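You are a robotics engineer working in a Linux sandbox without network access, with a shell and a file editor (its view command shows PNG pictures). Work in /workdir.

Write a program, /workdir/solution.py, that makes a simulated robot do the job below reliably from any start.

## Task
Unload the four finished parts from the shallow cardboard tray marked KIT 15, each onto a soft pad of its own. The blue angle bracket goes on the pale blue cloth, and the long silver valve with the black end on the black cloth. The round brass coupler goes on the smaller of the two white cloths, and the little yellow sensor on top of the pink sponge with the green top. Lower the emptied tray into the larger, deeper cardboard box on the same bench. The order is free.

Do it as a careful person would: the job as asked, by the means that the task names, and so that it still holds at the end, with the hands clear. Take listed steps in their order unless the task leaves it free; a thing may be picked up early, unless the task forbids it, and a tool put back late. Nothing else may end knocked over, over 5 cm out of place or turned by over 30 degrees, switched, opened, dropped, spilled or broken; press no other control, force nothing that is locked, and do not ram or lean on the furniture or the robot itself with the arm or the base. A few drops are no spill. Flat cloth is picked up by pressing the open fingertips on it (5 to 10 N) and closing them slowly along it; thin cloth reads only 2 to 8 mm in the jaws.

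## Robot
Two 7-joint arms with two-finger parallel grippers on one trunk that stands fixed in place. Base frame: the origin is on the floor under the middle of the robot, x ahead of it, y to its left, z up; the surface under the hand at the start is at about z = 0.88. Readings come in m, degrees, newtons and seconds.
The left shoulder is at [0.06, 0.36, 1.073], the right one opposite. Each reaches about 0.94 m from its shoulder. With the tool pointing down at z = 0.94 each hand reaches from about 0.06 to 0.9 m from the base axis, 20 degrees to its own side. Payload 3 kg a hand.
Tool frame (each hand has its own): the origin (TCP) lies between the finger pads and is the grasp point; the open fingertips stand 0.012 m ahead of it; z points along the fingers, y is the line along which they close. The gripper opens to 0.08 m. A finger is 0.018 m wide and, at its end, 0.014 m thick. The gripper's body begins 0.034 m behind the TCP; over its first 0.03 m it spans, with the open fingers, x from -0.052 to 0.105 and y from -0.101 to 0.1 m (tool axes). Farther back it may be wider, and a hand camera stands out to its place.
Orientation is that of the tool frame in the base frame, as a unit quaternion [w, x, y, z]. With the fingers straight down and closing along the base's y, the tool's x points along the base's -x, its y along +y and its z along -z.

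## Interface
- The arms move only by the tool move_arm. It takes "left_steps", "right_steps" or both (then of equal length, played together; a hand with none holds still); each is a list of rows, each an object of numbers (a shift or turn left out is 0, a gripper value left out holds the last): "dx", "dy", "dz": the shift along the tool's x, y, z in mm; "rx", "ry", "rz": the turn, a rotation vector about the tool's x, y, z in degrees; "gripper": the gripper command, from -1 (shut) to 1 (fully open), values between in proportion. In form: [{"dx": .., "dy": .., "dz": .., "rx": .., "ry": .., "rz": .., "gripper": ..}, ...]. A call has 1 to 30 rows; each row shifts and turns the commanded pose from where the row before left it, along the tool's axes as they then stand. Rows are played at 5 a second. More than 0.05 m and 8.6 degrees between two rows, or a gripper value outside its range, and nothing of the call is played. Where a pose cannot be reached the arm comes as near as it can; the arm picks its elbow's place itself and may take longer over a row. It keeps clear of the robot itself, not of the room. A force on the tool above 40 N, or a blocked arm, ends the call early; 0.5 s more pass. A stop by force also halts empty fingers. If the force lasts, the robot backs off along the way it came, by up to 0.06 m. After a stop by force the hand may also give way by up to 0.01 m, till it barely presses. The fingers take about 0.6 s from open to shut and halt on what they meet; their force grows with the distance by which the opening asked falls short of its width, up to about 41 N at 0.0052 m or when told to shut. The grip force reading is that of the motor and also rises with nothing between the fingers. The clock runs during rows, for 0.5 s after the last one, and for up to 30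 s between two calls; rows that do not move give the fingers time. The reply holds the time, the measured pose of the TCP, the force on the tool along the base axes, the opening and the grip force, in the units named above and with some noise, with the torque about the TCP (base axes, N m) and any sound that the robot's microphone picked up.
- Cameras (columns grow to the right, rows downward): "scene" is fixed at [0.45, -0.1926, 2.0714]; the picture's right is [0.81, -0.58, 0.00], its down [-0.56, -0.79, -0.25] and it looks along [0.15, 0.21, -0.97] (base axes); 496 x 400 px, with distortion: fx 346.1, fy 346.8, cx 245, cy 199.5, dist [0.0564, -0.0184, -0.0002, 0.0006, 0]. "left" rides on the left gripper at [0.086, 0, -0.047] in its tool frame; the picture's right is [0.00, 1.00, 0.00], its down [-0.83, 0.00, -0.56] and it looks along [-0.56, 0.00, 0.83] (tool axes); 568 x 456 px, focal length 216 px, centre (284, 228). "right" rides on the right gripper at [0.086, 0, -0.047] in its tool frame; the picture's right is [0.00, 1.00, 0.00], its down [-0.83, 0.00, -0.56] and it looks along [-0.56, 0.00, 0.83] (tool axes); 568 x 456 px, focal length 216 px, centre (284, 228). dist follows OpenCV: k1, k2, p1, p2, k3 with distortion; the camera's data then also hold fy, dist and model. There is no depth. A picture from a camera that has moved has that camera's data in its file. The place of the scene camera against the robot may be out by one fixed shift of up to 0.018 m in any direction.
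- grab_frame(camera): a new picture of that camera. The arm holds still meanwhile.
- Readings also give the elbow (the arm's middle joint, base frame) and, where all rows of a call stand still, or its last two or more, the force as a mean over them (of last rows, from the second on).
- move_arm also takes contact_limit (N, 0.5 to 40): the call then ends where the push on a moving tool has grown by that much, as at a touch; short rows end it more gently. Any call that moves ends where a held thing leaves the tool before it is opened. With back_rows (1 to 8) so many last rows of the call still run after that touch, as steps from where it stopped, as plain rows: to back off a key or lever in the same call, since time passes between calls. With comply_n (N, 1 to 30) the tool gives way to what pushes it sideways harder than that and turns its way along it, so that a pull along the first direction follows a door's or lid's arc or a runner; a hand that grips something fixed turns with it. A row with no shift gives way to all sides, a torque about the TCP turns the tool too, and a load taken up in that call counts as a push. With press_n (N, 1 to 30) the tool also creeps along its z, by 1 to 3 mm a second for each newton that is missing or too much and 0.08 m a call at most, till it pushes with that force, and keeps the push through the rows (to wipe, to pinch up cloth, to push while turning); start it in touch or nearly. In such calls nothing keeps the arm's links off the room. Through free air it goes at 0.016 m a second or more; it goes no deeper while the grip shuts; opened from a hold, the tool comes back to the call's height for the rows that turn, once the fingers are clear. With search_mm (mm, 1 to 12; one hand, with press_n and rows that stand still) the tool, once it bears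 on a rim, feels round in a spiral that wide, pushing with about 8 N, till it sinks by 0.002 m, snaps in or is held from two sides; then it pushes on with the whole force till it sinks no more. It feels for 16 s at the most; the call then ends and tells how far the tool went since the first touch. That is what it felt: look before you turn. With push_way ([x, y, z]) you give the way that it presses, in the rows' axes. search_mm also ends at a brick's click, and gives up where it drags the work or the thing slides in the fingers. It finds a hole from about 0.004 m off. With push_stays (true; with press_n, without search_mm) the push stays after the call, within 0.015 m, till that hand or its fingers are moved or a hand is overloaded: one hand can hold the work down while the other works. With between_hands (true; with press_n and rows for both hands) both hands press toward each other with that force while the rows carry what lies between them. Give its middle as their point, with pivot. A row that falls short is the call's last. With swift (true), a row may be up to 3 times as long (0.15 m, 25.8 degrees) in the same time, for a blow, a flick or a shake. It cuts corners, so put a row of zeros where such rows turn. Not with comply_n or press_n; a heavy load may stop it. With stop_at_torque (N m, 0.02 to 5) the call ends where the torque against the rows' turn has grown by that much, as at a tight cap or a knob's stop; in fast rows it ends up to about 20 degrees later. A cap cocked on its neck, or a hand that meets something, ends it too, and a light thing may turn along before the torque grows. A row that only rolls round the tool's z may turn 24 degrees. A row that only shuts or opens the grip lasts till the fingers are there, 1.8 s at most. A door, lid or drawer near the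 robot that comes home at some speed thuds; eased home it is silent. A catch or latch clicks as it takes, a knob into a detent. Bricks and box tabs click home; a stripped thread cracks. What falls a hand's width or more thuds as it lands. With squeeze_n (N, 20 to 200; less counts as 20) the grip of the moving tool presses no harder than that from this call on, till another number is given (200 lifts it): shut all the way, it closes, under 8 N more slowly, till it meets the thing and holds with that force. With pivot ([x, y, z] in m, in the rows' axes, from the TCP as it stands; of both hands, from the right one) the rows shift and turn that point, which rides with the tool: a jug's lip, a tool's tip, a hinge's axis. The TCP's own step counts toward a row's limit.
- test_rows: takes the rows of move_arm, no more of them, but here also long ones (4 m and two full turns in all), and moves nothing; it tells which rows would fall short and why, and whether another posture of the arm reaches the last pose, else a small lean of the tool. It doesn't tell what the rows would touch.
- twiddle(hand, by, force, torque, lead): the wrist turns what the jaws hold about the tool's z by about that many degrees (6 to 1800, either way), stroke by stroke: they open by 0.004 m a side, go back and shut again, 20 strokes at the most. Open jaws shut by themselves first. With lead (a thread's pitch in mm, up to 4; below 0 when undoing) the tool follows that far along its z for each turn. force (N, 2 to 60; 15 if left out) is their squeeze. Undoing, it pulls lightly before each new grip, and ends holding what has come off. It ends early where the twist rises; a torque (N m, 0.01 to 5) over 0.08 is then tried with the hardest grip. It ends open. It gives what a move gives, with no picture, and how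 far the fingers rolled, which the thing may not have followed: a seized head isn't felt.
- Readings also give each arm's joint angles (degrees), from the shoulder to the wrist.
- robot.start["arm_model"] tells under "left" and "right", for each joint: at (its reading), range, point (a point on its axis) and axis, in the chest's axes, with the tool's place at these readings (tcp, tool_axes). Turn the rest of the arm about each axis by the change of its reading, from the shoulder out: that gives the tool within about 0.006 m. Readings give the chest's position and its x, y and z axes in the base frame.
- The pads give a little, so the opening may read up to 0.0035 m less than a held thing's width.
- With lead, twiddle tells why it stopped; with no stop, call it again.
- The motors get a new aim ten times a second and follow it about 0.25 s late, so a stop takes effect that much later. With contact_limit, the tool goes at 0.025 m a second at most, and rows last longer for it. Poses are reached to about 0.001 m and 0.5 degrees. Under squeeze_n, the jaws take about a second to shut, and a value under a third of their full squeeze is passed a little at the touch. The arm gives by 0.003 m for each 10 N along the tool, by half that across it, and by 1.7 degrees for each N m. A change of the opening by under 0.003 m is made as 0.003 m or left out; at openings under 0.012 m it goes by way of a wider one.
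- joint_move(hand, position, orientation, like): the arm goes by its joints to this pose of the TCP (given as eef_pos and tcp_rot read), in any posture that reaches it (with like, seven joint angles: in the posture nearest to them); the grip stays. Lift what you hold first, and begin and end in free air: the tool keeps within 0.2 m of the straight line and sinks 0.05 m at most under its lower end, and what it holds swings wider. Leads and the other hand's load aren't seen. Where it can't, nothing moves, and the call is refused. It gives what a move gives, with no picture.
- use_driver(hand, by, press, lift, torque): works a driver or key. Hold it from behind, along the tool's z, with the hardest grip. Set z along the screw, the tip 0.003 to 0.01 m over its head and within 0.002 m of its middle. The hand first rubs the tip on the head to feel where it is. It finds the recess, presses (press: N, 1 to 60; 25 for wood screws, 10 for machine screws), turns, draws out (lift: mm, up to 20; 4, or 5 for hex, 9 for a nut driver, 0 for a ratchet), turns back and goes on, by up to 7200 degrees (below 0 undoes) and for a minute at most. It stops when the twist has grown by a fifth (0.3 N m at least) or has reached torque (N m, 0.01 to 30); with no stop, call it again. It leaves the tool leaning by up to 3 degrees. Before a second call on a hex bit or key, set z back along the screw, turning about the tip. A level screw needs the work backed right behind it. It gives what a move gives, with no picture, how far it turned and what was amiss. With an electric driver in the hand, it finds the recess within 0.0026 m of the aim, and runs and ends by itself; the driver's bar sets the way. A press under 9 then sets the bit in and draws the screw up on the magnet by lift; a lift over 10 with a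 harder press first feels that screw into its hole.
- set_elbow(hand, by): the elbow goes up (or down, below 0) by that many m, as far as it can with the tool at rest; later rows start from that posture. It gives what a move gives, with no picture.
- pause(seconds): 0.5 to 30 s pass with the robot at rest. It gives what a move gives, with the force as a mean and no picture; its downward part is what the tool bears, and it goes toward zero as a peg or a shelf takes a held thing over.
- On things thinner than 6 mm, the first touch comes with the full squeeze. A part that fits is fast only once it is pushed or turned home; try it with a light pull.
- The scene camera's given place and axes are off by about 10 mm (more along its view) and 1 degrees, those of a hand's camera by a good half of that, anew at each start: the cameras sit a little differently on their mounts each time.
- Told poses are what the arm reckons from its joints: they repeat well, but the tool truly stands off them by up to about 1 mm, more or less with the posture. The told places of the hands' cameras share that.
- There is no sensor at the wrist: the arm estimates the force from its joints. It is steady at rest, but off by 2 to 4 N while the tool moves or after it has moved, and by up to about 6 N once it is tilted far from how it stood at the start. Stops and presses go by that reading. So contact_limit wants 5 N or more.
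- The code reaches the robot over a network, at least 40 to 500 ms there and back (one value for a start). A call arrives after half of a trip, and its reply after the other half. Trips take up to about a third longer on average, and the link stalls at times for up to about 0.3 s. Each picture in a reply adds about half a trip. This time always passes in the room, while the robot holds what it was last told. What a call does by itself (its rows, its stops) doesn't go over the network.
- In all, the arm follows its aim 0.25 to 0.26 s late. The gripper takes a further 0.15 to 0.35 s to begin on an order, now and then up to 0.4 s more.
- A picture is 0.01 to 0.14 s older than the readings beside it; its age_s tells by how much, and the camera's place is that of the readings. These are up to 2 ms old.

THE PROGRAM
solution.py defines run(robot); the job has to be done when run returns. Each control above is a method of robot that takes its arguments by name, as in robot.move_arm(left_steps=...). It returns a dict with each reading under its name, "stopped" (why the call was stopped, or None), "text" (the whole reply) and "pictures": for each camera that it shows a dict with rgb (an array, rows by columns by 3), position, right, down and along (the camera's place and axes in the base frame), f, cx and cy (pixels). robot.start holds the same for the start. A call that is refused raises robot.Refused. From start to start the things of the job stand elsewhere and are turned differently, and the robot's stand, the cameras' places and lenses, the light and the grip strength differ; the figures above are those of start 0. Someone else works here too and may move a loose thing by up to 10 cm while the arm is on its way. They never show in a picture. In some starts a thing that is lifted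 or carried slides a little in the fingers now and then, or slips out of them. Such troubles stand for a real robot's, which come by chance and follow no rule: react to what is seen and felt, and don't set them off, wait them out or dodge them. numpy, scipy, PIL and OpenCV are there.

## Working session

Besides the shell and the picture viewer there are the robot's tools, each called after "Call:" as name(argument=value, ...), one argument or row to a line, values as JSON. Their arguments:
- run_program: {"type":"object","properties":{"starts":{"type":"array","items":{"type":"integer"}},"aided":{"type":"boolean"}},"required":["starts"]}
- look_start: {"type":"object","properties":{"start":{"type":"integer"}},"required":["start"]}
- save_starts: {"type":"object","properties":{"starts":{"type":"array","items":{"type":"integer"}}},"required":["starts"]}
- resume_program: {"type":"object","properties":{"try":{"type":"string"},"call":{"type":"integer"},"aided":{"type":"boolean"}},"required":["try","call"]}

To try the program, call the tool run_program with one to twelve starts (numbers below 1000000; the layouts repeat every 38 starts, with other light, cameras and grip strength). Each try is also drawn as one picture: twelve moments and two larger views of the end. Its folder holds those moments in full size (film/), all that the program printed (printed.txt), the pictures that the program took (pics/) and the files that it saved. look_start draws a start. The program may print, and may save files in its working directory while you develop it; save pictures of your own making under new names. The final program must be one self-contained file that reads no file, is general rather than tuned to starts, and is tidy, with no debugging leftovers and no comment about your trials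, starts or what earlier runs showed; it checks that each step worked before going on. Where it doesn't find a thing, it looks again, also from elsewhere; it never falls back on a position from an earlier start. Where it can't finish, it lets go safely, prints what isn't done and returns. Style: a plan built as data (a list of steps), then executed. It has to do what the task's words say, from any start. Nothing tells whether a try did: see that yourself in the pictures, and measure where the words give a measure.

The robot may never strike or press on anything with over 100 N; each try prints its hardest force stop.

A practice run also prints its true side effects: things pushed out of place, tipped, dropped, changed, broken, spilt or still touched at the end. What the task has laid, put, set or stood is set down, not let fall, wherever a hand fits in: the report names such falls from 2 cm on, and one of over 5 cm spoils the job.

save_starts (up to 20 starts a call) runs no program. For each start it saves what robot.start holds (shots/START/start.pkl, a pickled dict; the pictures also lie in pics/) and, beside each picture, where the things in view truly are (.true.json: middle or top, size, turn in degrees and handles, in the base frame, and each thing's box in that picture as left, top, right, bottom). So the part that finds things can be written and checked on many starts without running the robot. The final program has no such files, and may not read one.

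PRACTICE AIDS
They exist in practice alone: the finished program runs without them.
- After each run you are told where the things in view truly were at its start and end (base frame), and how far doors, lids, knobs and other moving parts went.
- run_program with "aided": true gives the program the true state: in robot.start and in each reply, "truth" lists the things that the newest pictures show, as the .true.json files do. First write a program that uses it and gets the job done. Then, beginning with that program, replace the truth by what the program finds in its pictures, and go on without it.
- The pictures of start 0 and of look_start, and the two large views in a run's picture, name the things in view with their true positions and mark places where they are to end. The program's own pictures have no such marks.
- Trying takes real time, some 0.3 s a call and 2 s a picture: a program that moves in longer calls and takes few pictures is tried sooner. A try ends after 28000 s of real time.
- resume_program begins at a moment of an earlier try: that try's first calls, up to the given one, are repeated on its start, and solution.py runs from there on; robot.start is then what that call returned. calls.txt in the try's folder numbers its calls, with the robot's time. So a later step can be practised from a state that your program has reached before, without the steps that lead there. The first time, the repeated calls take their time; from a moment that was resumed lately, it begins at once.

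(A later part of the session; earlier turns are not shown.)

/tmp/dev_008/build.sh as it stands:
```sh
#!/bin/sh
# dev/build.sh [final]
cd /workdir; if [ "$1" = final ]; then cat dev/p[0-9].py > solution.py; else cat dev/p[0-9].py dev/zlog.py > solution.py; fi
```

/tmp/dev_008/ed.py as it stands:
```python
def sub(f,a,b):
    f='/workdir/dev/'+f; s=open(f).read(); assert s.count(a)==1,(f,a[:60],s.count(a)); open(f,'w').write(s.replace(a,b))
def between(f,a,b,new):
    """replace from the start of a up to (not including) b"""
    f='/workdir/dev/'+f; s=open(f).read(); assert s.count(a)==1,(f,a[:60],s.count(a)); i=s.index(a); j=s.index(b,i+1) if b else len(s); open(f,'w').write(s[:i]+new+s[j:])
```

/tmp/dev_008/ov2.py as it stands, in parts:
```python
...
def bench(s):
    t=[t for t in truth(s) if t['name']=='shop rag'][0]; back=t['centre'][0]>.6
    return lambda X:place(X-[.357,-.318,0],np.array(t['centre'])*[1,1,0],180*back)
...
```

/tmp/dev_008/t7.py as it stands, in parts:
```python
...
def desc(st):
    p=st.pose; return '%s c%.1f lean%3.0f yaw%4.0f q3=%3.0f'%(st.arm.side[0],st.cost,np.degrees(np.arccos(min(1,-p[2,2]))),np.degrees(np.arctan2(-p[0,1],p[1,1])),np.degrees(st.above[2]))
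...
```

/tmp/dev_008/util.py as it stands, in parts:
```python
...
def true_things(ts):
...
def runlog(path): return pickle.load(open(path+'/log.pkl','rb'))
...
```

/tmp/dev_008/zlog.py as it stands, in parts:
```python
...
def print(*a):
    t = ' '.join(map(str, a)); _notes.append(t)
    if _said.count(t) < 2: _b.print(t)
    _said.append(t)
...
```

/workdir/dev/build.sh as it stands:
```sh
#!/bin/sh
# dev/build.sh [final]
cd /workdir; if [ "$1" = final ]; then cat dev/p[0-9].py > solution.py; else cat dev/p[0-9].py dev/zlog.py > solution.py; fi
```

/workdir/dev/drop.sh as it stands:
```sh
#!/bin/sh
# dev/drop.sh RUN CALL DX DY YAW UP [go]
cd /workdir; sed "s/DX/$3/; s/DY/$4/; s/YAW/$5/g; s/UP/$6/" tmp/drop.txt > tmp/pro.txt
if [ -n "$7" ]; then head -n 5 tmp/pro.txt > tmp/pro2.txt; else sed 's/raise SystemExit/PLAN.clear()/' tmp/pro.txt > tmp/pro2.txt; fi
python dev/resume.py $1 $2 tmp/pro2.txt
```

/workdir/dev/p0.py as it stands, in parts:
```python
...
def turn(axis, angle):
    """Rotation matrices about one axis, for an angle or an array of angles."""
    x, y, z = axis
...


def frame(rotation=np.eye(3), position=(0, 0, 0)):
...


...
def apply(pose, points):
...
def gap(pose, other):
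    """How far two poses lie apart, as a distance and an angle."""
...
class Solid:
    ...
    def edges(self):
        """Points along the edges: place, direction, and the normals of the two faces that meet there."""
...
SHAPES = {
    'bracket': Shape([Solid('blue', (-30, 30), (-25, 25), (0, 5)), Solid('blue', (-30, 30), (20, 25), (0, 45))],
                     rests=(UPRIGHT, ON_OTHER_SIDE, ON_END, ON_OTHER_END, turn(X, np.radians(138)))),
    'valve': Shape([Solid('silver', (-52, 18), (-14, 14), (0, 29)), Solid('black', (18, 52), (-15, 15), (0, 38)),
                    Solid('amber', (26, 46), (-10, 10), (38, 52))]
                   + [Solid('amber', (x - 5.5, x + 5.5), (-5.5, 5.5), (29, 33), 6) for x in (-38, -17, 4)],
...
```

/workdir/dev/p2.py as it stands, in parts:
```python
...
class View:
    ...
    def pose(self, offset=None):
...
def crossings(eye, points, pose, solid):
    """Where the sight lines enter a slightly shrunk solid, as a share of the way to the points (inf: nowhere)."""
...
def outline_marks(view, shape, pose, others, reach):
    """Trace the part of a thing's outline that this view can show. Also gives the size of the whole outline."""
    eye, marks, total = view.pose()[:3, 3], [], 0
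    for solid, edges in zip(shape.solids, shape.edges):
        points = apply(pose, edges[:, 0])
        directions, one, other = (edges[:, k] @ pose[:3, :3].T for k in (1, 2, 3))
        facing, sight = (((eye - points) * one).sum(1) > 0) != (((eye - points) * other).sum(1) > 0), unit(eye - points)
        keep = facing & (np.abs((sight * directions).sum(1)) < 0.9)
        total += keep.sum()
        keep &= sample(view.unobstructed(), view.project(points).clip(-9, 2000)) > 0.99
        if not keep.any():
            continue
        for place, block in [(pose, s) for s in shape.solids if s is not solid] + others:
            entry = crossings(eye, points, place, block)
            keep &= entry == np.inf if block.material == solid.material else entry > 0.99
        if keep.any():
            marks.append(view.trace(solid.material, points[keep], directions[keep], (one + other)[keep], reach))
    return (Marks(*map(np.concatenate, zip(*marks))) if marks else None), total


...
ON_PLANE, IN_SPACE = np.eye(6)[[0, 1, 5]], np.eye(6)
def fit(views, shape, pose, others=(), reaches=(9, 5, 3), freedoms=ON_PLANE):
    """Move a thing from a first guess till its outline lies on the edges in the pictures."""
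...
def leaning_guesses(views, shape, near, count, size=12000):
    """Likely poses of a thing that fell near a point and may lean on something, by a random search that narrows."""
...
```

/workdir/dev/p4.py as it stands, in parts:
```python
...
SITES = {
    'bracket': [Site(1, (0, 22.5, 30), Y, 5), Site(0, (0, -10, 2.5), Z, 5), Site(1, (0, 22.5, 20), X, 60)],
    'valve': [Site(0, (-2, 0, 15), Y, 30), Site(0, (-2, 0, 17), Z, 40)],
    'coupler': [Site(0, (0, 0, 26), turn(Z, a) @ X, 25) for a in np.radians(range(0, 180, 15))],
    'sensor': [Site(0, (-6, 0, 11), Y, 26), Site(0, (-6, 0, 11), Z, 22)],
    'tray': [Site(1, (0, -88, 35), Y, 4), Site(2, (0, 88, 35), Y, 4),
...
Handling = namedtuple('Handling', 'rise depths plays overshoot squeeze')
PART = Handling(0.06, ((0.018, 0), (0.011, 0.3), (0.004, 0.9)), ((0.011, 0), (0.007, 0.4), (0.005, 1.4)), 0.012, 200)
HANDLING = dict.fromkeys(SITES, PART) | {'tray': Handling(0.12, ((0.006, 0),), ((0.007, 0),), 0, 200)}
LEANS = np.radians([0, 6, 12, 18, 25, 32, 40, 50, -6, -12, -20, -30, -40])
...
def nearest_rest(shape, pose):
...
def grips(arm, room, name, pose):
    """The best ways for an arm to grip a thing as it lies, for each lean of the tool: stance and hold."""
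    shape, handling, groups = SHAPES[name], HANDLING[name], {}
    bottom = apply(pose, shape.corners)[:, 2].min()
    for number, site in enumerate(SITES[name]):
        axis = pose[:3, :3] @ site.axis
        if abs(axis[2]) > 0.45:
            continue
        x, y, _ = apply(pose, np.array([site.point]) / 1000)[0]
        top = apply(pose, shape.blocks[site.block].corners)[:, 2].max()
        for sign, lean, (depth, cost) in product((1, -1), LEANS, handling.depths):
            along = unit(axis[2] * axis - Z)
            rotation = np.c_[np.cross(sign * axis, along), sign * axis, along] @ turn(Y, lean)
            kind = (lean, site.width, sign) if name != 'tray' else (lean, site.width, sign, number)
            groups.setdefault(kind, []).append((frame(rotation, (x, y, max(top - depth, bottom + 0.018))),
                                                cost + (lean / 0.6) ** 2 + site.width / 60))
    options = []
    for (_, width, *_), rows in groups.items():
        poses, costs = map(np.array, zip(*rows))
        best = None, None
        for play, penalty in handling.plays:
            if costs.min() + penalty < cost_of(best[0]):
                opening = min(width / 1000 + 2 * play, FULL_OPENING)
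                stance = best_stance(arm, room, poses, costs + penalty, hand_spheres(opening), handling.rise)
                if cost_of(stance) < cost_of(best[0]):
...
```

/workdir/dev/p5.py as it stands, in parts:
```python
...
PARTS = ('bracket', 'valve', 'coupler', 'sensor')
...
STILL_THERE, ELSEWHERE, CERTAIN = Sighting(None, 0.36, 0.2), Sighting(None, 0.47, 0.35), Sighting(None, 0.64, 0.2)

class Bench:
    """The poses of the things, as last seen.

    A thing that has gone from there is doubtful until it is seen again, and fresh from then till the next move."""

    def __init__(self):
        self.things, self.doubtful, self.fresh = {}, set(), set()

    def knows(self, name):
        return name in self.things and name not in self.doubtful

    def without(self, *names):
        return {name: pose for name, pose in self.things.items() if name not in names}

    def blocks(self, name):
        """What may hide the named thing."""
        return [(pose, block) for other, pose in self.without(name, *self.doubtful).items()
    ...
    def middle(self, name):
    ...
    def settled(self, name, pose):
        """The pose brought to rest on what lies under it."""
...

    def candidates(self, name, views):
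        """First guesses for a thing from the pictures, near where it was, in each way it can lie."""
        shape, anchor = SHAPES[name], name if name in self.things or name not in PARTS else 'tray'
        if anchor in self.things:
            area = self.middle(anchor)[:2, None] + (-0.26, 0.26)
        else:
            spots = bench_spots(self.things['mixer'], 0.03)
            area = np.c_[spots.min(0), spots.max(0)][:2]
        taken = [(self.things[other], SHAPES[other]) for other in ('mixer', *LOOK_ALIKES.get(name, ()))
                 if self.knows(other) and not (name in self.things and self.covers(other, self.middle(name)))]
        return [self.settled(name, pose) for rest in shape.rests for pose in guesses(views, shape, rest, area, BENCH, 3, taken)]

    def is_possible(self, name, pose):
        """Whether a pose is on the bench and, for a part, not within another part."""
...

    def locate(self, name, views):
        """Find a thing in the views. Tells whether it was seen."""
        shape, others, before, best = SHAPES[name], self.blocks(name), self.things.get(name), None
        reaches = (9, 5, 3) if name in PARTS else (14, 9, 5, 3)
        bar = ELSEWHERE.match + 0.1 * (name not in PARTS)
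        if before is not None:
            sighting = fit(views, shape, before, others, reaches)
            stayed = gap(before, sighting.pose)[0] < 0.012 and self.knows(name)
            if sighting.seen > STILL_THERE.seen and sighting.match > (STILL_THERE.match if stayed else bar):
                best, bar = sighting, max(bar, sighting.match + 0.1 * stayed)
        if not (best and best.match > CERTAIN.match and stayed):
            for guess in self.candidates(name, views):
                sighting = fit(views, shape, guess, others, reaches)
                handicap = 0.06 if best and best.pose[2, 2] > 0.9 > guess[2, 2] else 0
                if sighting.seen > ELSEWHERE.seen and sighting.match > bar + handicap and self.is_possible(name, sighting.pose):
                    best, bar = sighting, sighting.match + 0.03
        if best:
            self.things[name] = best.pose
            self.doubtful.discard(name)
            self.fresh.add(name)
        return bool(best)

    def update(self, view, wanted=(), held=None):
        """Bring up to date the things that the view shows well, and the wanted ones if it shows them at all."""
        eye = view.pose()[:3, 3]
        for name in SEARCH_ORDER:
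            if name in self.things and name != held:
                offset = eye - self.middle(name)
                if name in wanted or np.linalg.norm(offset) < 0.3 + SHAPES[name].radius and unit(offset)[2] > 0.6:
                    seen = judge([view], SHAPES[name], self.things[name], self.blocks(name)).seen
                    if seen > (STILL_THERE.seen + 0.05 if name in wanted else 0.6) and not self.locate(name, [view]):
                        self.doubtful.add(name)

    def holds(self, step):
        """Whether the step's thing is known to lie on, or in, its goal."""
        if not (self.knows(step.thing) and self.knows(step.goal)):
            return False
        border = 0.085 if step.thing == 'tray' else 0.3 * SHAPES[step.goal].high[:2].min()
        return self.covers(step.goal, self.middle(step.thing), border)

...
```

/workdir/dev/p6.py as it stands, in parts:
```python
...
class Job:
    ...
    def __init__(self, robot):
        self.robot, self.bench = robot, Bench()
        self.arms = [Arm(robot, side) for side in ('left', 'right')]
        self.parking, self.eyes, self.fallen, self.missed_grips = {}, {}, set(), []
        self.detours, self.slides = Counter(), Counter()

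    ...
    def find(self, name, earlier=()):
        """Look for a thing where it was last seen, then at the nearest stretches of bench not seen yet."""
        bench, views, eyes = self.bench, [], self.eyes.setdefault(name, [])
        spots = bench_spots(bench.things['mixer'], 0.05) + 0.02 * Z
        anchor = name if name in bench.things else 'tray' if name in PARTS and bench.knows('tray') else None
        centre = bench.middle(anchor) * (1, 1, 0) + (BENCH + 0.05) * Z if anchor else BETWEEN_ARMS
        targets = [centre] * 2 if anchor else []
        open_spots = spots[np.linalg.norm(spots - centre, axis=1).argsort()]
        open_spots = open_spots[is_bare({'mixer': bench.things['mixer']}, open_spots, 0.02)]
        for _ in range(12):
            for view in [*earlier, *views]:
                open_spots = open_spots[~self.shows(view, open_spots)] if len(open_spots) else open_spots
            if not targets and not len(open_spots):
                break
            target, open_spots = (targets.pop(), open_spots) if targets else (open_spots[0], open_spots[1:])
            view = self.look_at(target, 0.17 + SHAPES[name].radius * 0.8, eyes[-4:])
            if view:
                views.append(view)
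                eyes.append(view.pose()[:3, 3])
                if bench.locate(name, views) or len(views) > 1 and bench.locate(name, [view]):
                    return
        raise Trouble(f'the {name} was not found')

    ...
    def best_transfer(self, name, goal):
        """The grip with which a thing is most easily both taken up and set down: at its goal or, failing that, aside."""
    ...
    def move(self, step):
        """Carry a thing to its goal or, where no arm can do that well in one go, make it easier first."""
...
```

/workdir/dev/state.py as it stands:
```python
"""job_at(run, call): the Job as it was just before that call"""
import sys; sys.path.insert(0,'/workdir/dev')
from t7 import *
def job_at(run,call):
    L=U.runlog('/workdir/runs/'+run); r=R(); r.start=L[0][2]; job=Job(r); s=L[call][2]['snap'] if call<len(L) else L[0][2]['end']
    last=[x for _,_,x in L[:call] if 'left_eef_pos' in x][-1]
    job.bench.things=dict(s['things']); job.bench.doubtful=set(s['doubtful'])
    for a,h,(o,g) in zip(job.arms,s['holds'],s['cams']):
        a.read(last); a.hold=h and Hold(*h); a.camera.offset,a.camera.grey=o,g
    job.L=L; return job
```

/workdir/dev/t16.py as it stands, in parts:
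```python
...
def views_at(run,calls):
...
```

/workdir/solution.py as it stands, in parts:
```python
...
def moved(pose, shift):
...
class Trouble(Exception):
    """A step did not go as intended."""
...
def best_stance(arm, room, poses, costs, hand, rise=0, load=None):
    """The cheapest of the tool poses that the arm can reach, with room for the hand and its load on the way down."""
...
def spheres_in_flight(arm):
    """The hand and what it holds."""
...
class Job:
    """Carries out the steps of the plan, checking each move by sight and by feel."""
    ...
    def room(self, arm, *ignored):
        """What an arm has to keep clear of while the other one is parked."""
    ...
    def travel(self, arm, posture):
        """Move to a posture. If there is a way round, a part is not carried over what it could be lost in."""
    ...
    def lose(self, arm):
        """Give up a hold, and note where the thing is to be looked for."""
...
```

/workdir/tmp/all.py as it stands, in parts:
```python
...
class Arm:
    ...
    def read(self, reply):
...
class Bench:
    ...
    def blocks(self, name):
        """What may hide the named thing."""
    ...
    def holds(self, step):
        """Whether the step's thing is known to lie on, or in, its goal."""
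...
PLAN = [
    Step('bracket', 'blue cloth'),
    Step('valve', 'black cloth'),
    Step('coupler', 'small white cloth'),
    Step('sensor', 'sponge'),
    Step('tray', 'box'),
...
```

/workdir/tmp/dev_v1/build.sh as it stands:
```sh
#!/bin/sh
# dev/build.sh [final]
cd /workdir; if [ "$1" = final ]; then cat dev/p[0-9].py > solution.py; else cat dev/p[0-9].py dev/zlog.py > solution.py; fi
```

View /workdir/tmp/a.png

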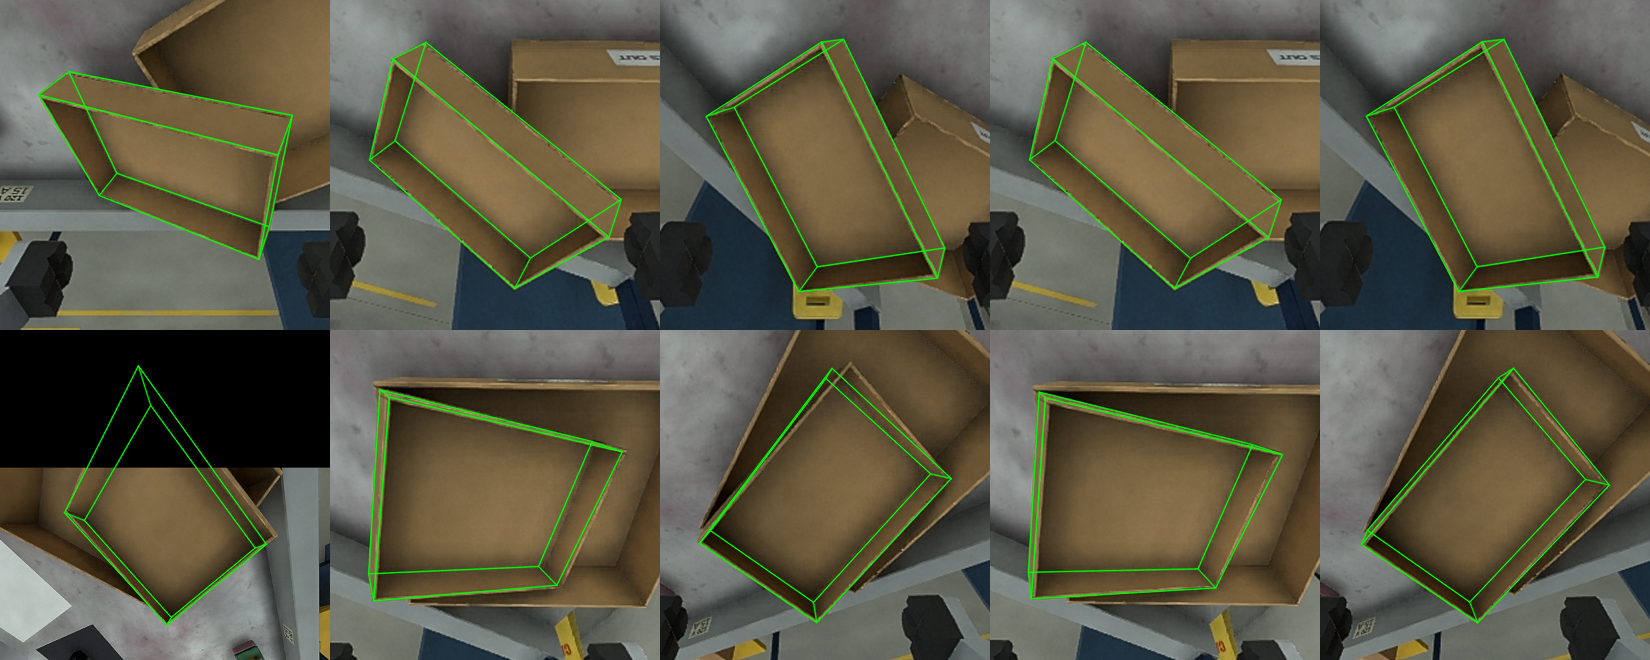

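```bash
cd /workdir && cat > dev/t17.py <<'E'
"""tray in box, card on card"""
import sys; sys.path.insert(0,'/workdir/dev')
from t16 import *
import copy,glob,os
def plain(blocks):
    out=[]
    for p,b in blocks: b=copy.copy(b); b.material='x'; out.append((p,b))
    return out
rng=np.random.default_rng(0)
for run in sorted(os.path.basename(os.path.dirname(f)) for f in glob.glob('/workdir/runs/01[01]*/log.pkl')):
    L=U.runlog('/workdir/runs/'+run); out=[]
    for c,(n,k,r) in enumerate(L):
        if n=='grab_frame' and c>10 and not any(r['snap']['holds']):
            job=job_at(run,c); b=job.bench
            if not b.holds(PLAN[4]): continue
            job,V,T=views_at(run,[c]); v=V[0][0]
            if 'tray' not in T: continue
            tp=U.true_things([T['tray']])['tray']; s=fit([v],SHAPES['tray'],b.things['tray'],plain(b.blocks('tray')),(14,9,5,3))
            if s.seen<.25: continue
            bx=fit([v],SHAPES['box'],b.things['box'],plain(b.blocks('box')),(14,9,5,3))
            # no tray there: false poses
            f=max(fit([v],SHAPES['tray'],frame(position=b.things['box'][:3,3]*(1,1,0)+tp[2,3]*Z+np.r_[rng.normal(0,.03,2),0])@frame(turn(Z,np.pi/2)@tp[:3,:3]),plain(b.blocks('tray')),(14,9,5,3)).match for _ in range(4))
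            out.append('m%.2f s%.2f e%.0f box%.2f f%.2f'%(s.match,s.seen,1000*np.linalg.norm((s.pose-tp)[:2,3]),bx.match,f))
    print(run,' | '.join(out))
E
OMP_NUM_THREADS=1 timeout 550 python dev/t17.py
```

```text
010_start0 m0.88 s0.62 e3 box0.80 f0.60 | m0.88 s0.86 e1 box0.85 f0.45
010_start1 m0.90 s0.73 e1 box0.84 f0.67 | m0.90 s0.84 e0 box0.82 f0.46
010_start14 m0.90 s0.80 e1 box0.83 f0.49 | m0.85 s0.79 e3 box0.86 f0.55 | m0.81 s0.32 e6 box0.81 f0.49
010_start27 m0.90 s0.80 e1 box0.82 f0.52 | m0.85 s0.88 e4 box0.87 f0.51
010_start3 m0.89 s0.62 e1 box0.81 f0.53 | m0.90 s0.79 e2 box0.86 f0.50
010_start5 m0.84 s0.68 e1 box0.81 f0.63 | m0.89 s0.86 e1 box0.86 f0.47
011_start10 m0.86 s0.59 e3 box0.80 f0.55 | m0.85 s0.75 e2 box0.89 f0.56 | m0.79 s0.44 e2 box0.90 f0.69
011_start11 m0.90 s0.84 e0 box0.84 f0.52 | m0.87 s0.91 e1 box0.83 f0.44
011_start12 m0.89 s0.75 e1 box0.84 f0.67 | m0.92 s1.00 e1 box0.90 f0.44
011_start13 m0.88 s0.61 e2 box0.81 f0.61 | m0.90 s0.77 e2 box0.89 f0.39
011_start4 m0.88 s0.84 e2 box0.78 f0.58 | m0.82 s0.89 e4 box0.87 f0.60
011_start6 m0.88 s0.62 e1 box0.80 f0.57 | m0.85 s0.75 e3 box0.88 f0.60
011_start7 m0.82 s0.71 e1 box0.83 f0.53 | m0.80 s0.80 e3 box0.86 f0.58 | m0.84 s0.43 e1 box0.82 f0.59
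011_start9 m0.86 s0.64 e2 box0.80 f0.45 | m0.88 s0.86 e1 box0.90 f0.56 | m0.73 s0.30 e4 box0.89 f0.62
```

```bash
cd /workdir && cat > /tmp/e1.py <<'E'
import sys; sys.path.insert(0,'/workdir/dev')
from ed import *
sub('p2.py','''        for place, block in [(pose, s) for s in shape.solids if s is not solid] + others:
            entry = crossings(eye, points, place, block)
            keep &= entry == np.inf if block.material == solid.material else entry > 0.99
''','''        for place, block in [(pose, s) for s in shape.solids if s is not solid] + others:
            entry = crossings(eye, points, place, block)
            keep &= entry == np.inf if block.material == solid.material != 'card' else entry > 0.99
''')
sub('p4.py','''{'tray': Handling(0.12, ((0.006, 0),), ((0.007, 0),), 0, 200)}''','''{'tray': Handling(0.12, ((0.006, 0),), ((0.007, 0), (0.016, 0.5)), 0, 200)}''')
sub('p4.py','''    bottom = apply(pose, shape.corners)[:, 2].min()
    for number, site in enumerate(SITES[name]):
        axis = pose[:3, :3] @ site.axis
        if abs(axis[2]) > 0.45:
            continue
        x, y, _ = apply(pose, np.array([site.point]) / 1000)[0]
        top = apply(pose, shape.blocks[site.block].corners)[:, 2].max()
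''','''    up = nearest_rest(shape, pose)[2]
    for number, site in enumerate(SITES[name]):
        axis, point = pose[:3, :3] @ site.axis, np.array([site.point]) / 1000
        if abs(axis[2]) > 0.6:
            continue
        top, bottom = ((shape.blocks[site.block].corners - point) @ up).max(), ((shape.corners - point) @ up).min()
''')
sub('p4.py','''            groups.setdefault(kind, []).append((frame(rotation, (x, y, max(top - depth, bottom + 0.018))),
                                                cost + (lean / 0.6) ** 2 + site.width / 60))
''','''            place = apply(pose, point + max(top - depth, bottom + 0.018) * up)[0]
            groups.setdefault(kind, []).append((frame(rotation, place), cost + (lean / 0.6) ** 2 + site.width / 60))
''')
sub('p5.py','''    A thing that has gone from there is doubtful until it is seen again, and fresh from then till the next move."""

    def __init__(self):
        self.things, self.doubtful, self.fresh = {}, set(), set()
''','''    A thing that has gone from there is doubtful until it is seen again, and fresh from then till the next move.
    One that slipped out of the fingers is fallen until it has been set down; it may lean on something."""

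    def __init__(self):
        self.things, self.doubtful, self.fresh, self.fallen = {}, set(), set(), set()
''')
between('p5.py','    def locate(self, name, views):','    def update(','''    def sightings(self, name, views):
        """Fits of a thing in new places, each with a handicap that favours plain ways to lie."""
        shape, others, guessed = SHAPES[name], self.blocks(name), self.candidates(name, views)
        leaning = leaning_guesses(views, shape, self.middle(name), 4) if name in self.fallen and len(views) > 1 else []
        for guess in guessed + [self.settled(name, pose) for pose in leaning]:
            yield fit(views, shape, guess, others, reaches_for(name)), 0.06 * (guess[2, 2] < 0.9)
        for guess in leaning:
            yield fit(views, shape, guess, others, freedoms=IN_SPACE), 0.14

    def locate(self, name, views):
        """Find a thing in the views. Tells whether it was seen."""
        bar = ELSEWHERE.match + (0 if name in PARTS else 0.24 if name in self.fallen else 0.1)
        options, certain = [], False
        if name in self.things:
            sighting = fit(views, SHAPES[name], self.things[name], self.blocks(name), reaches_for(name))
            stayed = gap(self.things[name], sighting.pose)[0] < 0.012 and self.knows(name)
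            if sighting.seen > STILL_THERE.seen and sighting.match > (STILL_THERE.match if stayed else bar):
                options, certain = [(sighting.match + 0.1 * stayed, sighting.pose)], stayed and sighting.match > CERTAIN.match
        if not certain:
            options += [(sighting.match - handicap, sighting.pose) for sighting, handicap in self.sightings(name, views)
                        if sighting.seen > ELSEWHERE.seen and sighting.match > bar and self.is_possible(name, sighting.pose)]
        if options:
            self.things[name] = max(options, key=lambda option: option[0])[1]
            self.doubtful.discard(name)
            self.fresh.add(name)
        return bool(options)

''')
sub('p5.py','''

class Bench:''','''

def reaches_for(name):
    """How far, in pixels, the passes of a fit search for a thing's edges."""
    return (9, 5, 3) if name in PARTS else (14, 9, 5, 3)


class Bench:''')
sub('p5.py','''        if not (self.knows(step.thing) and self.knows(step.goal)):
            return False
''','''        if not (self.knows(step.thing) and self.knows(step.goal)) or self.leans(step.thing):
            return False
''')
sub('p5.py','''    def candidates(self, name, views):''','''    def leans(self, name):
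        distance, angle = gap(self.things[name], self.settled(name, self.things[name]))
        return distance > 0.02 or angle > 0.15

    def candidates(self, name, views):''')
s=open('/workdir/dev/p6.py').read()
s=s.replace("self.parking, self.eyes, self.fallen, self.missed_grips = {}, {}, set(), []","self.parking, self.eyes, self.missed_grips = {}, {}, []").replace('self.fallen','self.bench.fallen')
open('/workdir/dev/p6.py','w').write(s)
sub('p6.py','''                if bench.locate(name, views) or len(views) > 1 and bench.locate(name, [view]):
                    return
''','''                if targets and name in bench.fallen:
                    bench.doubtful.add(name)
                elif bench.locate(name, views) or len(views) > 1 and bench.locate(name, [view]):
                    return
''')
E
python /tmp/e1.py; sed -i 's/job\.fallen/job.bench.fallen/' tmp/drop.txt; grep -n "fallen" dev/p6.py; grep -n "def find" -A26 dev/p6.py
```

```text
146:                if targets and name in bench.fallen:
249:            self.bench.fallen.add(name)
296:                    self.bench.fallen.discard(name)
382:                done = self.bench.holds(step) and (step.thing not in self.bench.fallen or attempt > 2)
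127:    def find(self, name, earlier=()):
128-        """Look for a thing where it was last seen, then at the nearest stretches of bench not seen yet."""
129-        bench, views, eyes = self.bench, [], self.eyes.setdefault(name, [])
130-        spots = bench_spots(bench.things['mixer'], 0.05) + 0.02 * Z
131-        anchor = name if name in bench.things else 'tray' if name in PARTS and bench.knows('tray') else None
132-        centre = bench.middle(anchor) * (1, 1, 0) + (BENCH + 0.05) * Z if anchor else BETWEEN_ARMS
133-        targets = [centre] * 2 if anchor else []
134-        open_spots = spots[np.linalg.norm(spots - centre, axis=1).argsort()]
135-        open_spots = open_spots[is_bare({'mixer': bench.things['mixer']}, open_spots, 0.02)]
136-        for _ in range(12):
137-            for view in [*earlier, *views]:
138-                open_spots = open_spots[~self.shows(view, open_spots)] if len(open_spots) else open_spots
139-            if not targets and not len(open_spots):
140-                break
141-            target, open_spots = (targets.pop(), open_spots) if targets else (open_spots[0], open_spots[1:])
142-            view = self.look_at(target, 0.17 + SHAPES[name].radius * 0.8, eyes[-4:])
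143-            if view:
144-                views.append(view)
145-                eyes.append(view.pose()[:3, 3])
146-                if targets and name in bench.fallen:
147-                    bench.doubtful.add(name)
148-                elif bench.locate(name, views) or len(views) > 1 and bench.locate(name, [view]):
149-                    return
150-        raise Trouble(f'the {name} was not found')
151-
152-    def shows(self, view, points):
153-        """Which of the points the view shows well."""
```

```bash
cd /workdir && cat > /tmp/e1.py <<'E'
import sys; sys.path.insert(0,'/workdir/dev')
from ed import *
sub('p6.py','''                if targets and name in bench.fallen:
                    bench.doubtful.add(name)
                elif bench.locate(name, views) or len(views) > 1 and bench.locate(name, [view]):
                    return
''','''                if len(views) == 1 and name in bench.fallen:
                    continue
                if bench.locate(name, views) or len(views) > 1 and bench.locate(name, views[-2:] if len(views) > 2 and name in bench.fallen else [view]):
                    return
''')
sub('p6.py','''                if len(views) == 1 and name in bench.fallen:
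                    continue
                if bench.locate(name, views) or len(views) > 1 and bench.locate(name, views[-2:] if len(views) > 2 and name in bench.fallen else [view]):
                    return
''','''                if len(views) >= least and (bench.locate(name, views)
                                            or len(views) > least and bench.locate(name, views[-least:])):
                    return
''')
sub('p6.py','''        """Look for a thing where it was last seen, then at the nearest stretches of bench not seen yet."""
        bench, views, eyes = self.bench, [], self.eyes.setdefault(name, [])
''','''        """Look for a thing where it was last seen, then at the nearest stretches of bench not seen yet.

        It takes two views to tell how a fallen thing lies."""
        bench, views, eyes = self.bench, [], self.eyes.setdefault(name, [])
        least = 2 if name in bench.fallen else 1
''')
sub('p5.py','''            if name in self.things and name != held:
''','''            if name in self.things and name != held and name not in self.fallen & self.doubtful:
''')
E
python /tmp/e1.py; cat > dev/t18.py <<'E'
import sys; sys.path.insert(0,'/workdir/dev')
from t16 import *
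for run,calls,n in(('012_start0',(7,9,11),'tray'),('013_start0',(7,9,11),'tray'),('014_start0',(7,9,11),'tray'),('015_start0',(13,15),'bracket')):
  for pair in [calls[:2],calls[1:]][:len(calls)-1]:
    job,V,T=views_at(run,pair); b=job.bench; b.things[n]=job_at(run,calls[0]).bench.things[n]; b.doubtful.add(n); b.fallen.add(n); t=time.process_time(); ok=b.locate(n,[v for v,_ in V]); t=time.process_time()-t
    print(run,ok,'%.1fs'%t,'e',(1000*(b.middle(n)-T[n]['centre'])).round(),'tilt %.0f'%np.degrees(np.arccos(min(1,b.things[n][2,2]))),T[n]['tilt'],'leans',b.leans(n),'holds',b.holds(PLAN[4]))
    step=[s for s in PLAN if s.thing==n][0]; tr=job.best_transfer(*step); print('   ',tr and (round(tr.cost,1),desc(tr.grip),tr.hold.opening,tr.goal,np.linalg.inv(tr.hold.inside)[:3,3]))
E
OMP_NUM_THREADS=1 python dev/t18.py
```

```text
012_start0 True 0.6s e [1. 1. 0.] tilt 0 0 leans False holds False
    (np.float64(0.7), 'l c0.2 lean  0 yaw -90 q3=  0', 0.018000000000000002, 'box', array([-0.   ,  0.088,  0.039]))
012_start0 True 0.6s e [1. 0. 0.] tilt 0 0 leans False holds False
    (np.float64(0.7), 'l c0.2 lean  0 yaw -90 q3=  0', 0.018000000000000002, 'box', array([ 0.   , -0.088,  0.039]))
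013_start0 True 0.6s e [ 2.  1. -2.] tilt 30 30 leans True holds False
    (np.float64(2.7), 'l c1.1 lean 32 yaw 180 q3=  0', 0.036000000000000004, 'box', array([-0.118, -0.   ,  0.039]))
013_start0 True 0.6s e [ 1.  1. -1.] tilt 30 30 leans True holds False
    (np.float64(2.8), 'l c1.2 lean 32 yaw 180 q3=  0', 0.036000000000000004, 'box', array([-0.118, -0.   ,  0.039]))
014_start0 True 0.7s e [ 1.  0. -0.] tilt 22 22 leans True holds False
    (np.float64(1.1), 'l c0.6 lean 22 yaw-166 q3=  0', 0.018000000000000002, 'box', array([ 0.118, -0.   ,  0.039]))
014_start0 True 0.7s e [ 1.  0. -2.] tilt 23 22 leans True holds False
    (np.float64(1.7), 'l c0.6 lean 22 yaw  14 q3=  0', 0.036000000000000004, 'box', array([-0.118, -0.   ,  0.039]))
015_start0 True 1.6s e [-3. -4. -3.] tilt 0 90 leans False holds False
    (np.float64(0.3), 'r c0.2 lean  0 yaw 162 q3=  0', 0.027, 'blue cloth', array([-0.   ,  0.022,  0.027]))
```

```bash
cd /workdir; cat > dev/marks.py <<'E'
"""calls at which the survey ended and the tray was lifted"""
import sys,glob,os; sys.path.insert(0,'/workdir/dev')
import util as U
for run in sys.argv[1:]:
    L=U.runlog('/workdir/runs/'+run)
    a=next(i for i in range(1,len(L)) if 'survey' not in L[i][2]['snap']['where'])-1
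    b=next(i for i in range(1,len(L)) if 'try_landing' in L[i][2]['snap']['where'] and any(h and h[0]=='tray' for h in L[i][2]['snap']['holds']))-1
    print(run,'survey',a,'tray lifted',b)
E
python dev/marks.py 010_start0 011_start4 011_start7 011_start9 011_start12 011_start13; dev/drop.sh 010_start0 97 -0.15 0.03 0 0.02 go
```

```text
010_start0 survey 10 tray lifted 97
011_start4 survey 7 tray lifted 83
011_start7 survey 7 tray lifted 87
011_start9 survey 7 tray lifted 97
011_start12 survey 7 tray lifted 97
011_start13 survey 7 tray lifted 102
```

Call:
resume_program(
  try="010_start0",
  call=97,
  aided=true,
)

```text
start 0: the program ran to its end; ended at 270 s after 37 calls; force stops 0; side effects: none; picture: runs/016_start0/film.png
truly, at the start (base frame, m): angle bracket middle [0.663, -0.037, 0.906], turned 90.0 degrees; test square middle [0.4, -0.06, 0.88], its own corners [[0.293, 0.053, 0.88], [0.287, -0.166, 0.88], [0.507, -0.173, 0.88], [0.513, 0.047, 0.88]], 100% lying open; solenoid valve middle [0.741, 0.078, 0.904], turned 90.0 degrees; test square middle [0.4, 0.21, 0.88], its own corners [[0.3, 0.33, 0.88], [0.28, 0.111, 0.88], [0.499, 0.091, 0.88], [0.519, 0.31, 0.88]], 100% lying open; air coupler middle [0.666, 0.073, 0.903], turned 90.0 degrees; shop rag middle [0.357, -0.318, 0.881], its own corners [[0.442, -0.394, 0.881], [0.433, -0.237, 0.881], [0.276, -0.243, 0.881], [0.285, -0.4, 0.881]], 100% lying open; proximity sensor middle [0.738, -0.032, 0.895], turned 90.0 degrees; scouring sponge middle [0.854, -0.009, 0.896]; kit box middle [0.7, 0.022, 0.902], turned 90.0 degrees; shipping box middle [0.769, 0.451, 0.925], turned -61.0 degrees; mixer hood middle [0.61, -0.5, 1.083], turned to -0.0 degrees (shut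 0.0, open 80.0); ink mixer speed dial middle [0.496, -0.415, 0.936], turned to -0.0 degrees (shut 0.0, open 60.0); mixer turntable middle [0.64, -0.5, 0.992], turned to 0.0 degrees (shut 0.0, open 360.0); test square middle [0.4, 0.48, 0.88], its own corners [[0.285, 0.585, 0.88], [0.295, 0.365, 0.88], [0.515, 0.375, 0.88], [0.505, 0.595, 0.88]], 100% lying open
truly, at the end (base frame, m): angle bracket middle [0.404, -0.061, 0.903], turned 73.0 degrees; test square middle [0.4, -0.06, 0.88], its own corners [[0.293, 0.053, 0.88], [0.287, -0.166, 0.88], [0.507, -0.173, 0.88], [0.513, 0.047, 0.88]], 100% lying open; solenoid valve middle [0.402, 0.21, 0.9], turned 85.0 degrees; test square middle [0.4, 0.21, 0.88], its own corners [[0.3, 0.33, 0.88], [0.28, 0.111, 0.88], [0.499, 0.091, 0.88], [0.519, 0.31, 0.88]], 100% lying open; air coupler middle [0.357, -0.315, 0.9], turned 95.0 degrees; shop rag middle [0.357, -0.318, 0.881], its own corners [[0.442, -0.394, 0.881], [0.433, -0.237, 0.881], [0.276, -0.243, 0.881], [0.285, -0.4, 0.881]], 100% lying open; proximity sensor middle [0.853, -0.008, 0.923], turned 23.0 degrees; scouring sponge middle [0.854, -0.009, 0.896]; kit box middle [0.764, 0.464, 0.906], turned 119.0 degrees; shipping box middle [0.769, 0.451, 0.925], turned -61.0 degrees; mixer hood middle [0.61, -0.5, 1.083], turned to -0.0 degrees (shut 0.0, open 80.0); ink mixer mix button middle [0.502, -0.585, 0.944], slid to -0.0 (shut 0.0, open 0.004); ink mixer speed dial middle [0.496, -0.415, 0.936], turned to -0.0 degrees (shut 0.0, open 60.0); test square middle [0.4, 0.48, 0.88], its own corners [[0.285, 0.585, 0.88], [0.295, 0.365, 0.88], [0.515, 0.375, 0.88], [0.505, 0.595, 0.88]], 100% lying open; mixer turntable middle [0.64, -0.5, 0.992], turned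 to 0.0 degrees (shut 0.0, open 360.0); ink batch tub middle [0.402, -0.751, 0.936], turned -95.0 degrees
truly, parts that move: mixer hood turns from 0 (shut) to 80 (open) degrees: -0 at the start, -0 to -0 on the way, -0 at the end; ink mixer speed dial turns from 0 (shut) to 60 (open) degrees: -0 at the start, -0 to -0 on the way, -0 at the end; mixer turntable turns from 0 (shut) to 360 (open) degrees: 0 at the start, 0 to 0 on the way, 0 at the end; ink mixer mix button slides from 0 (shut) to 4 (open) mm: -0 at the start, -0 to -0 on the way, -0 at the end
done: bracket to the blue cloth
done: valve to the black cloth
done: coupler to the small white cloth
done: sensor to the sponge
done: tray to the box
cpu 6.6
```

```bash
cd /workdir && python dev/tr.py 016_start0 1 26; python - <<'E'
import sys; sys.path.insert(0,'/workdir/dev')
import util as U
L=U.runlog('/workdir/runs/016_start0'); print([t for t in L[7][2]['truth'] if t['name']=='kit box'])
E
dev/drop.sh 011_start7 87 0.05 0.07 20 0.0 go
```

```text
1 m l 195 0.612 0.021 1.060 o3.6 _survey 
2 m l 198 0.730 0.305 1.060 o3.6 " 
3 m l 199 0.730 0.305 1.060 o17.7 _survey/lose/release/set_fingers 
4 m l 200 0.730 0.305 1.060 o17.7 _survey/lose/release 
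5 j l 203 0.773 0.305 1.175 o17.7 find/look_at 
6 m l 205 0.773 0.305 1.175 o80.1 find/look_at/set_fingers 
7 pic l find/look_at
8 j l 211 0.735 0.257 1.175 o80.1 " 
9 pic l "
      -> tray(0.832,0.282 tilted)e11 doubt=
10 j l 218 0.829 0.158 1.059 o80.1 take_hold 
11 m l 220 0.829 0.158 1.058 o36.3 take_hold/set_fingers 
12 pic l take_hold
13 m l 222 0.826 0.158 0.988 o36.3 " 
14 m l 225 0.826 0.158 0.937 o36.3 " 
15 m l 226 0.826 0.158 0.937 o3.9 take_hold/set_fingers 
16 m l 228 0.826 0.158 1.057 o3.9  
17 j l 231 0.762 0.468 1.115 o3.9 try_landing 
18 pic l "
      -> tray(0.707,0.566)e3
19 j l 233 0.819 0.364 1.066 o3.9 " 
20 m l 234 0.817 0.367 1.057 o3.9 try_landing/lower 
21 m l 239 0.818 0.365 0.961 o3.9 " 
22 m l 241 0.817 0.365 0.948 o3.9 " 
23 m l 242 0.817 0.365 0.948 o36.0 release/set_fingers 
24 m l 244 0.817 0.365 1.039 o36.0 release 
25 pic l 
26 j l 248 0.750 0.050 1.117 o36.0 inspect/look_at 
[{'name': 'kit box', 'centre': [0.836, 0.271, 0.973], 'size': [0.24, 0.18, 0.045], 'yaw': 83.0, 'tilt': 30, 'foot_top_z': [0.88, 1.066]}]
```

Call:
resume_program(
  try="011_start7",
  call=87,
  aided=true,
)

```text
start 7: the program ran to its end; ended at 258 s after 39 calls; force stops 0; side effects: none; picture: runs/017_start7/film.png
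truly, at the start (base frame, m): angle bracket middle [0.587, 0.172, 0.906], turned -90.0 degrees; test square middle [0.85, 0.16, 0.88], its own corners [[0.957, 0.046, 0.88], [0.963, 0.266, 0.88], [0.743, 0.273, 0.88], [0.737, 0.053, 0.88]], 100% lying open; solenoid valve middle [0.509, 0.057, 0.904], turned -90.0 degrees; test square middle [0.85, -0.11, 0.88], its own corners [[0.949, -0.23, 0.88], [0.97, -0.011, 0.88], [0.75, 0.009, 0.88], [0.73, -0.21, 0.88]], 100% lying open; air coupler middle [0.584, 0.062, 0.903], turned -90.0 degrees; shop rag middle [0.893, 0.418, 0.881], its own corners [[0.808, 0.494, 0.881], [0.817, 0.337, 0.881], [0.974, 0.343, 0.881], [0.965, 0.5, 0.881]], 100% lying open; proximity sensor middle [0.512, 0.167, 0.895], turned -90.0 degrees; kit box middle [0.55, 0.113, 0.902], turned -90.0 degrees; shipping box middle [0.529, -0.174, 0.925], turned 6.0 degrees; mixer hood middle [0.64, 0.6, 1.083], turned to -0.0 degrees (shut 0.0, open 80.0); mixer turntable middle [0.61, 0.6, 0.992], turned to 0.0 degrees (shut 0.0, open 360.0); ink mixer speed dial middle [0.754, 0.515, 0.936], turned to -0.0 degrees (shut 0.0, open 60.0)
truly, at the end (base frame, m): angle bracket middle [0.854, 0.159, 0.903], turned 104.0 degrees; test square middle [0.85, 0.16, 0.88], its own corners [[0.957, 0.046, 0.88], [0.964, 0.266, 0.88], [0.744, 0.273, 0.88], [0.737, 0.054, 0.88]], 100% lying open; solenoid valve middle [0.85, -0.109, 0.9], turned 10.0 degrees; test square middle [0.85, -0.11, 0.88], its own corners [[0.949, -0.23, 0.88], [0.97, -0.011, 0.88], [0.751, 0.009, 0.88], [0.73, -0.21, 0.88]], 100% lying open; air coupler middle [0.895, 0.419, 0.9], turned -100.0 degrees; shop rag middle [0.893, 0.418, 0.881], its own corners [[0.808, 0.494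, 0.881], [0.817, 0.337, 0.881], [0.974, 0.343, 0.881], [0.965, 0.5, 0.881]], 100% lying open; kit box middle [0.532, -0.184, 0.906], turned 6.0 degrees; shipping box middle [0.529, -0.174, 0.925], turned 6.0 degrees; mixer hood middle [0.64, 0.6, 1.083], turned to -0.0 degrees (shut 0.0, open 80.0); mixer turntable middle [0.61, 0.6, 0.992], turned to 0.0 degrees (shut 0.0, open 360.0)
truly, parts that move: mixer hood turns from 0 (shut) to 80 (open) degrees: -0 at the start, -0 to -0 on the way, -0 at the end; mixer turntable turns from 0 (shut) to 360 (open) degrees: 0 at the start, 0 to 0 on the way, 0 at the end; ink mixer speed dial turns from 0 (shut) to 60 (open) degrees: -0 at the start, -0 to -0 on the way, -0 at the end
done: bracket to the blue cloth
done: valve to the black cloth
done: coupler to the small white cloth
done: sensor to the sponge
done: tray to the box
cpu 11.7
```

```bash
cd /workdir; cat > dev/zsab.py <<'E'


# ---- dev only: drop each thing once at an awkward place
_put, _dropped = Job.put_down, set()
def _sab(job, arm, goal):
    name = arm.hold.name; rng = np.random.default_rng(int(abs(arm.pose[0, 3]) * 1e6)); things = job.bench.things
    if name in _dropped or goal not in SHAPES: return _put(job, arm, goal)
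    _dropped.add(name); mid = apply(arm.pose @ arm.hold.inside, SHAPES[name].middle[None])[0]
    for _ in range(30):
        if name == 'tray':
            box = things['box'][:3, 3]; spot = box + (mid - box) * rng.uniform(0.1, 0.6) + rng.normal(0, .02, 3); what = 'box'
        elif name == 'sensor' and rng.random() < .5:
            spot = apply(things['sponge'], np.array([[0, rng.choice([-1, 1]) * rng.uniform(.025, .04), 0]]))[0]; what = 'sponge edge'
        else:
            loc = apply(np.linalg.inv(things['tray']), mid[None])[0]; k = int(rng.random() < .4)
            loc[k] = np.sign(loc[k]) * ((.118, .088)[k] + rng.uniform(-.018, .01)); spot = apply(things['tray'], loc[None])[0]; what = 'wall'
        pose = moved(arm.pose, (spot - mid) * (1, 1, 0)); st = best_stance(arm, job.room(arm), pose, [0], spheres_in_flight(arm))
        if st: break
    job.travel(arm, st.above); job.bench.fallen.add(name); arm.hold = arm.hold._replace(opening=max(arm.hold.opening, .06)); job.lose(arm)
    raise Trouble(f'<dropped {name} on {what}>')
Job.put_down = _sab
E
dev/build.sh; cat dev/zsab.py >> solution.py
```

```text
(no output)
```

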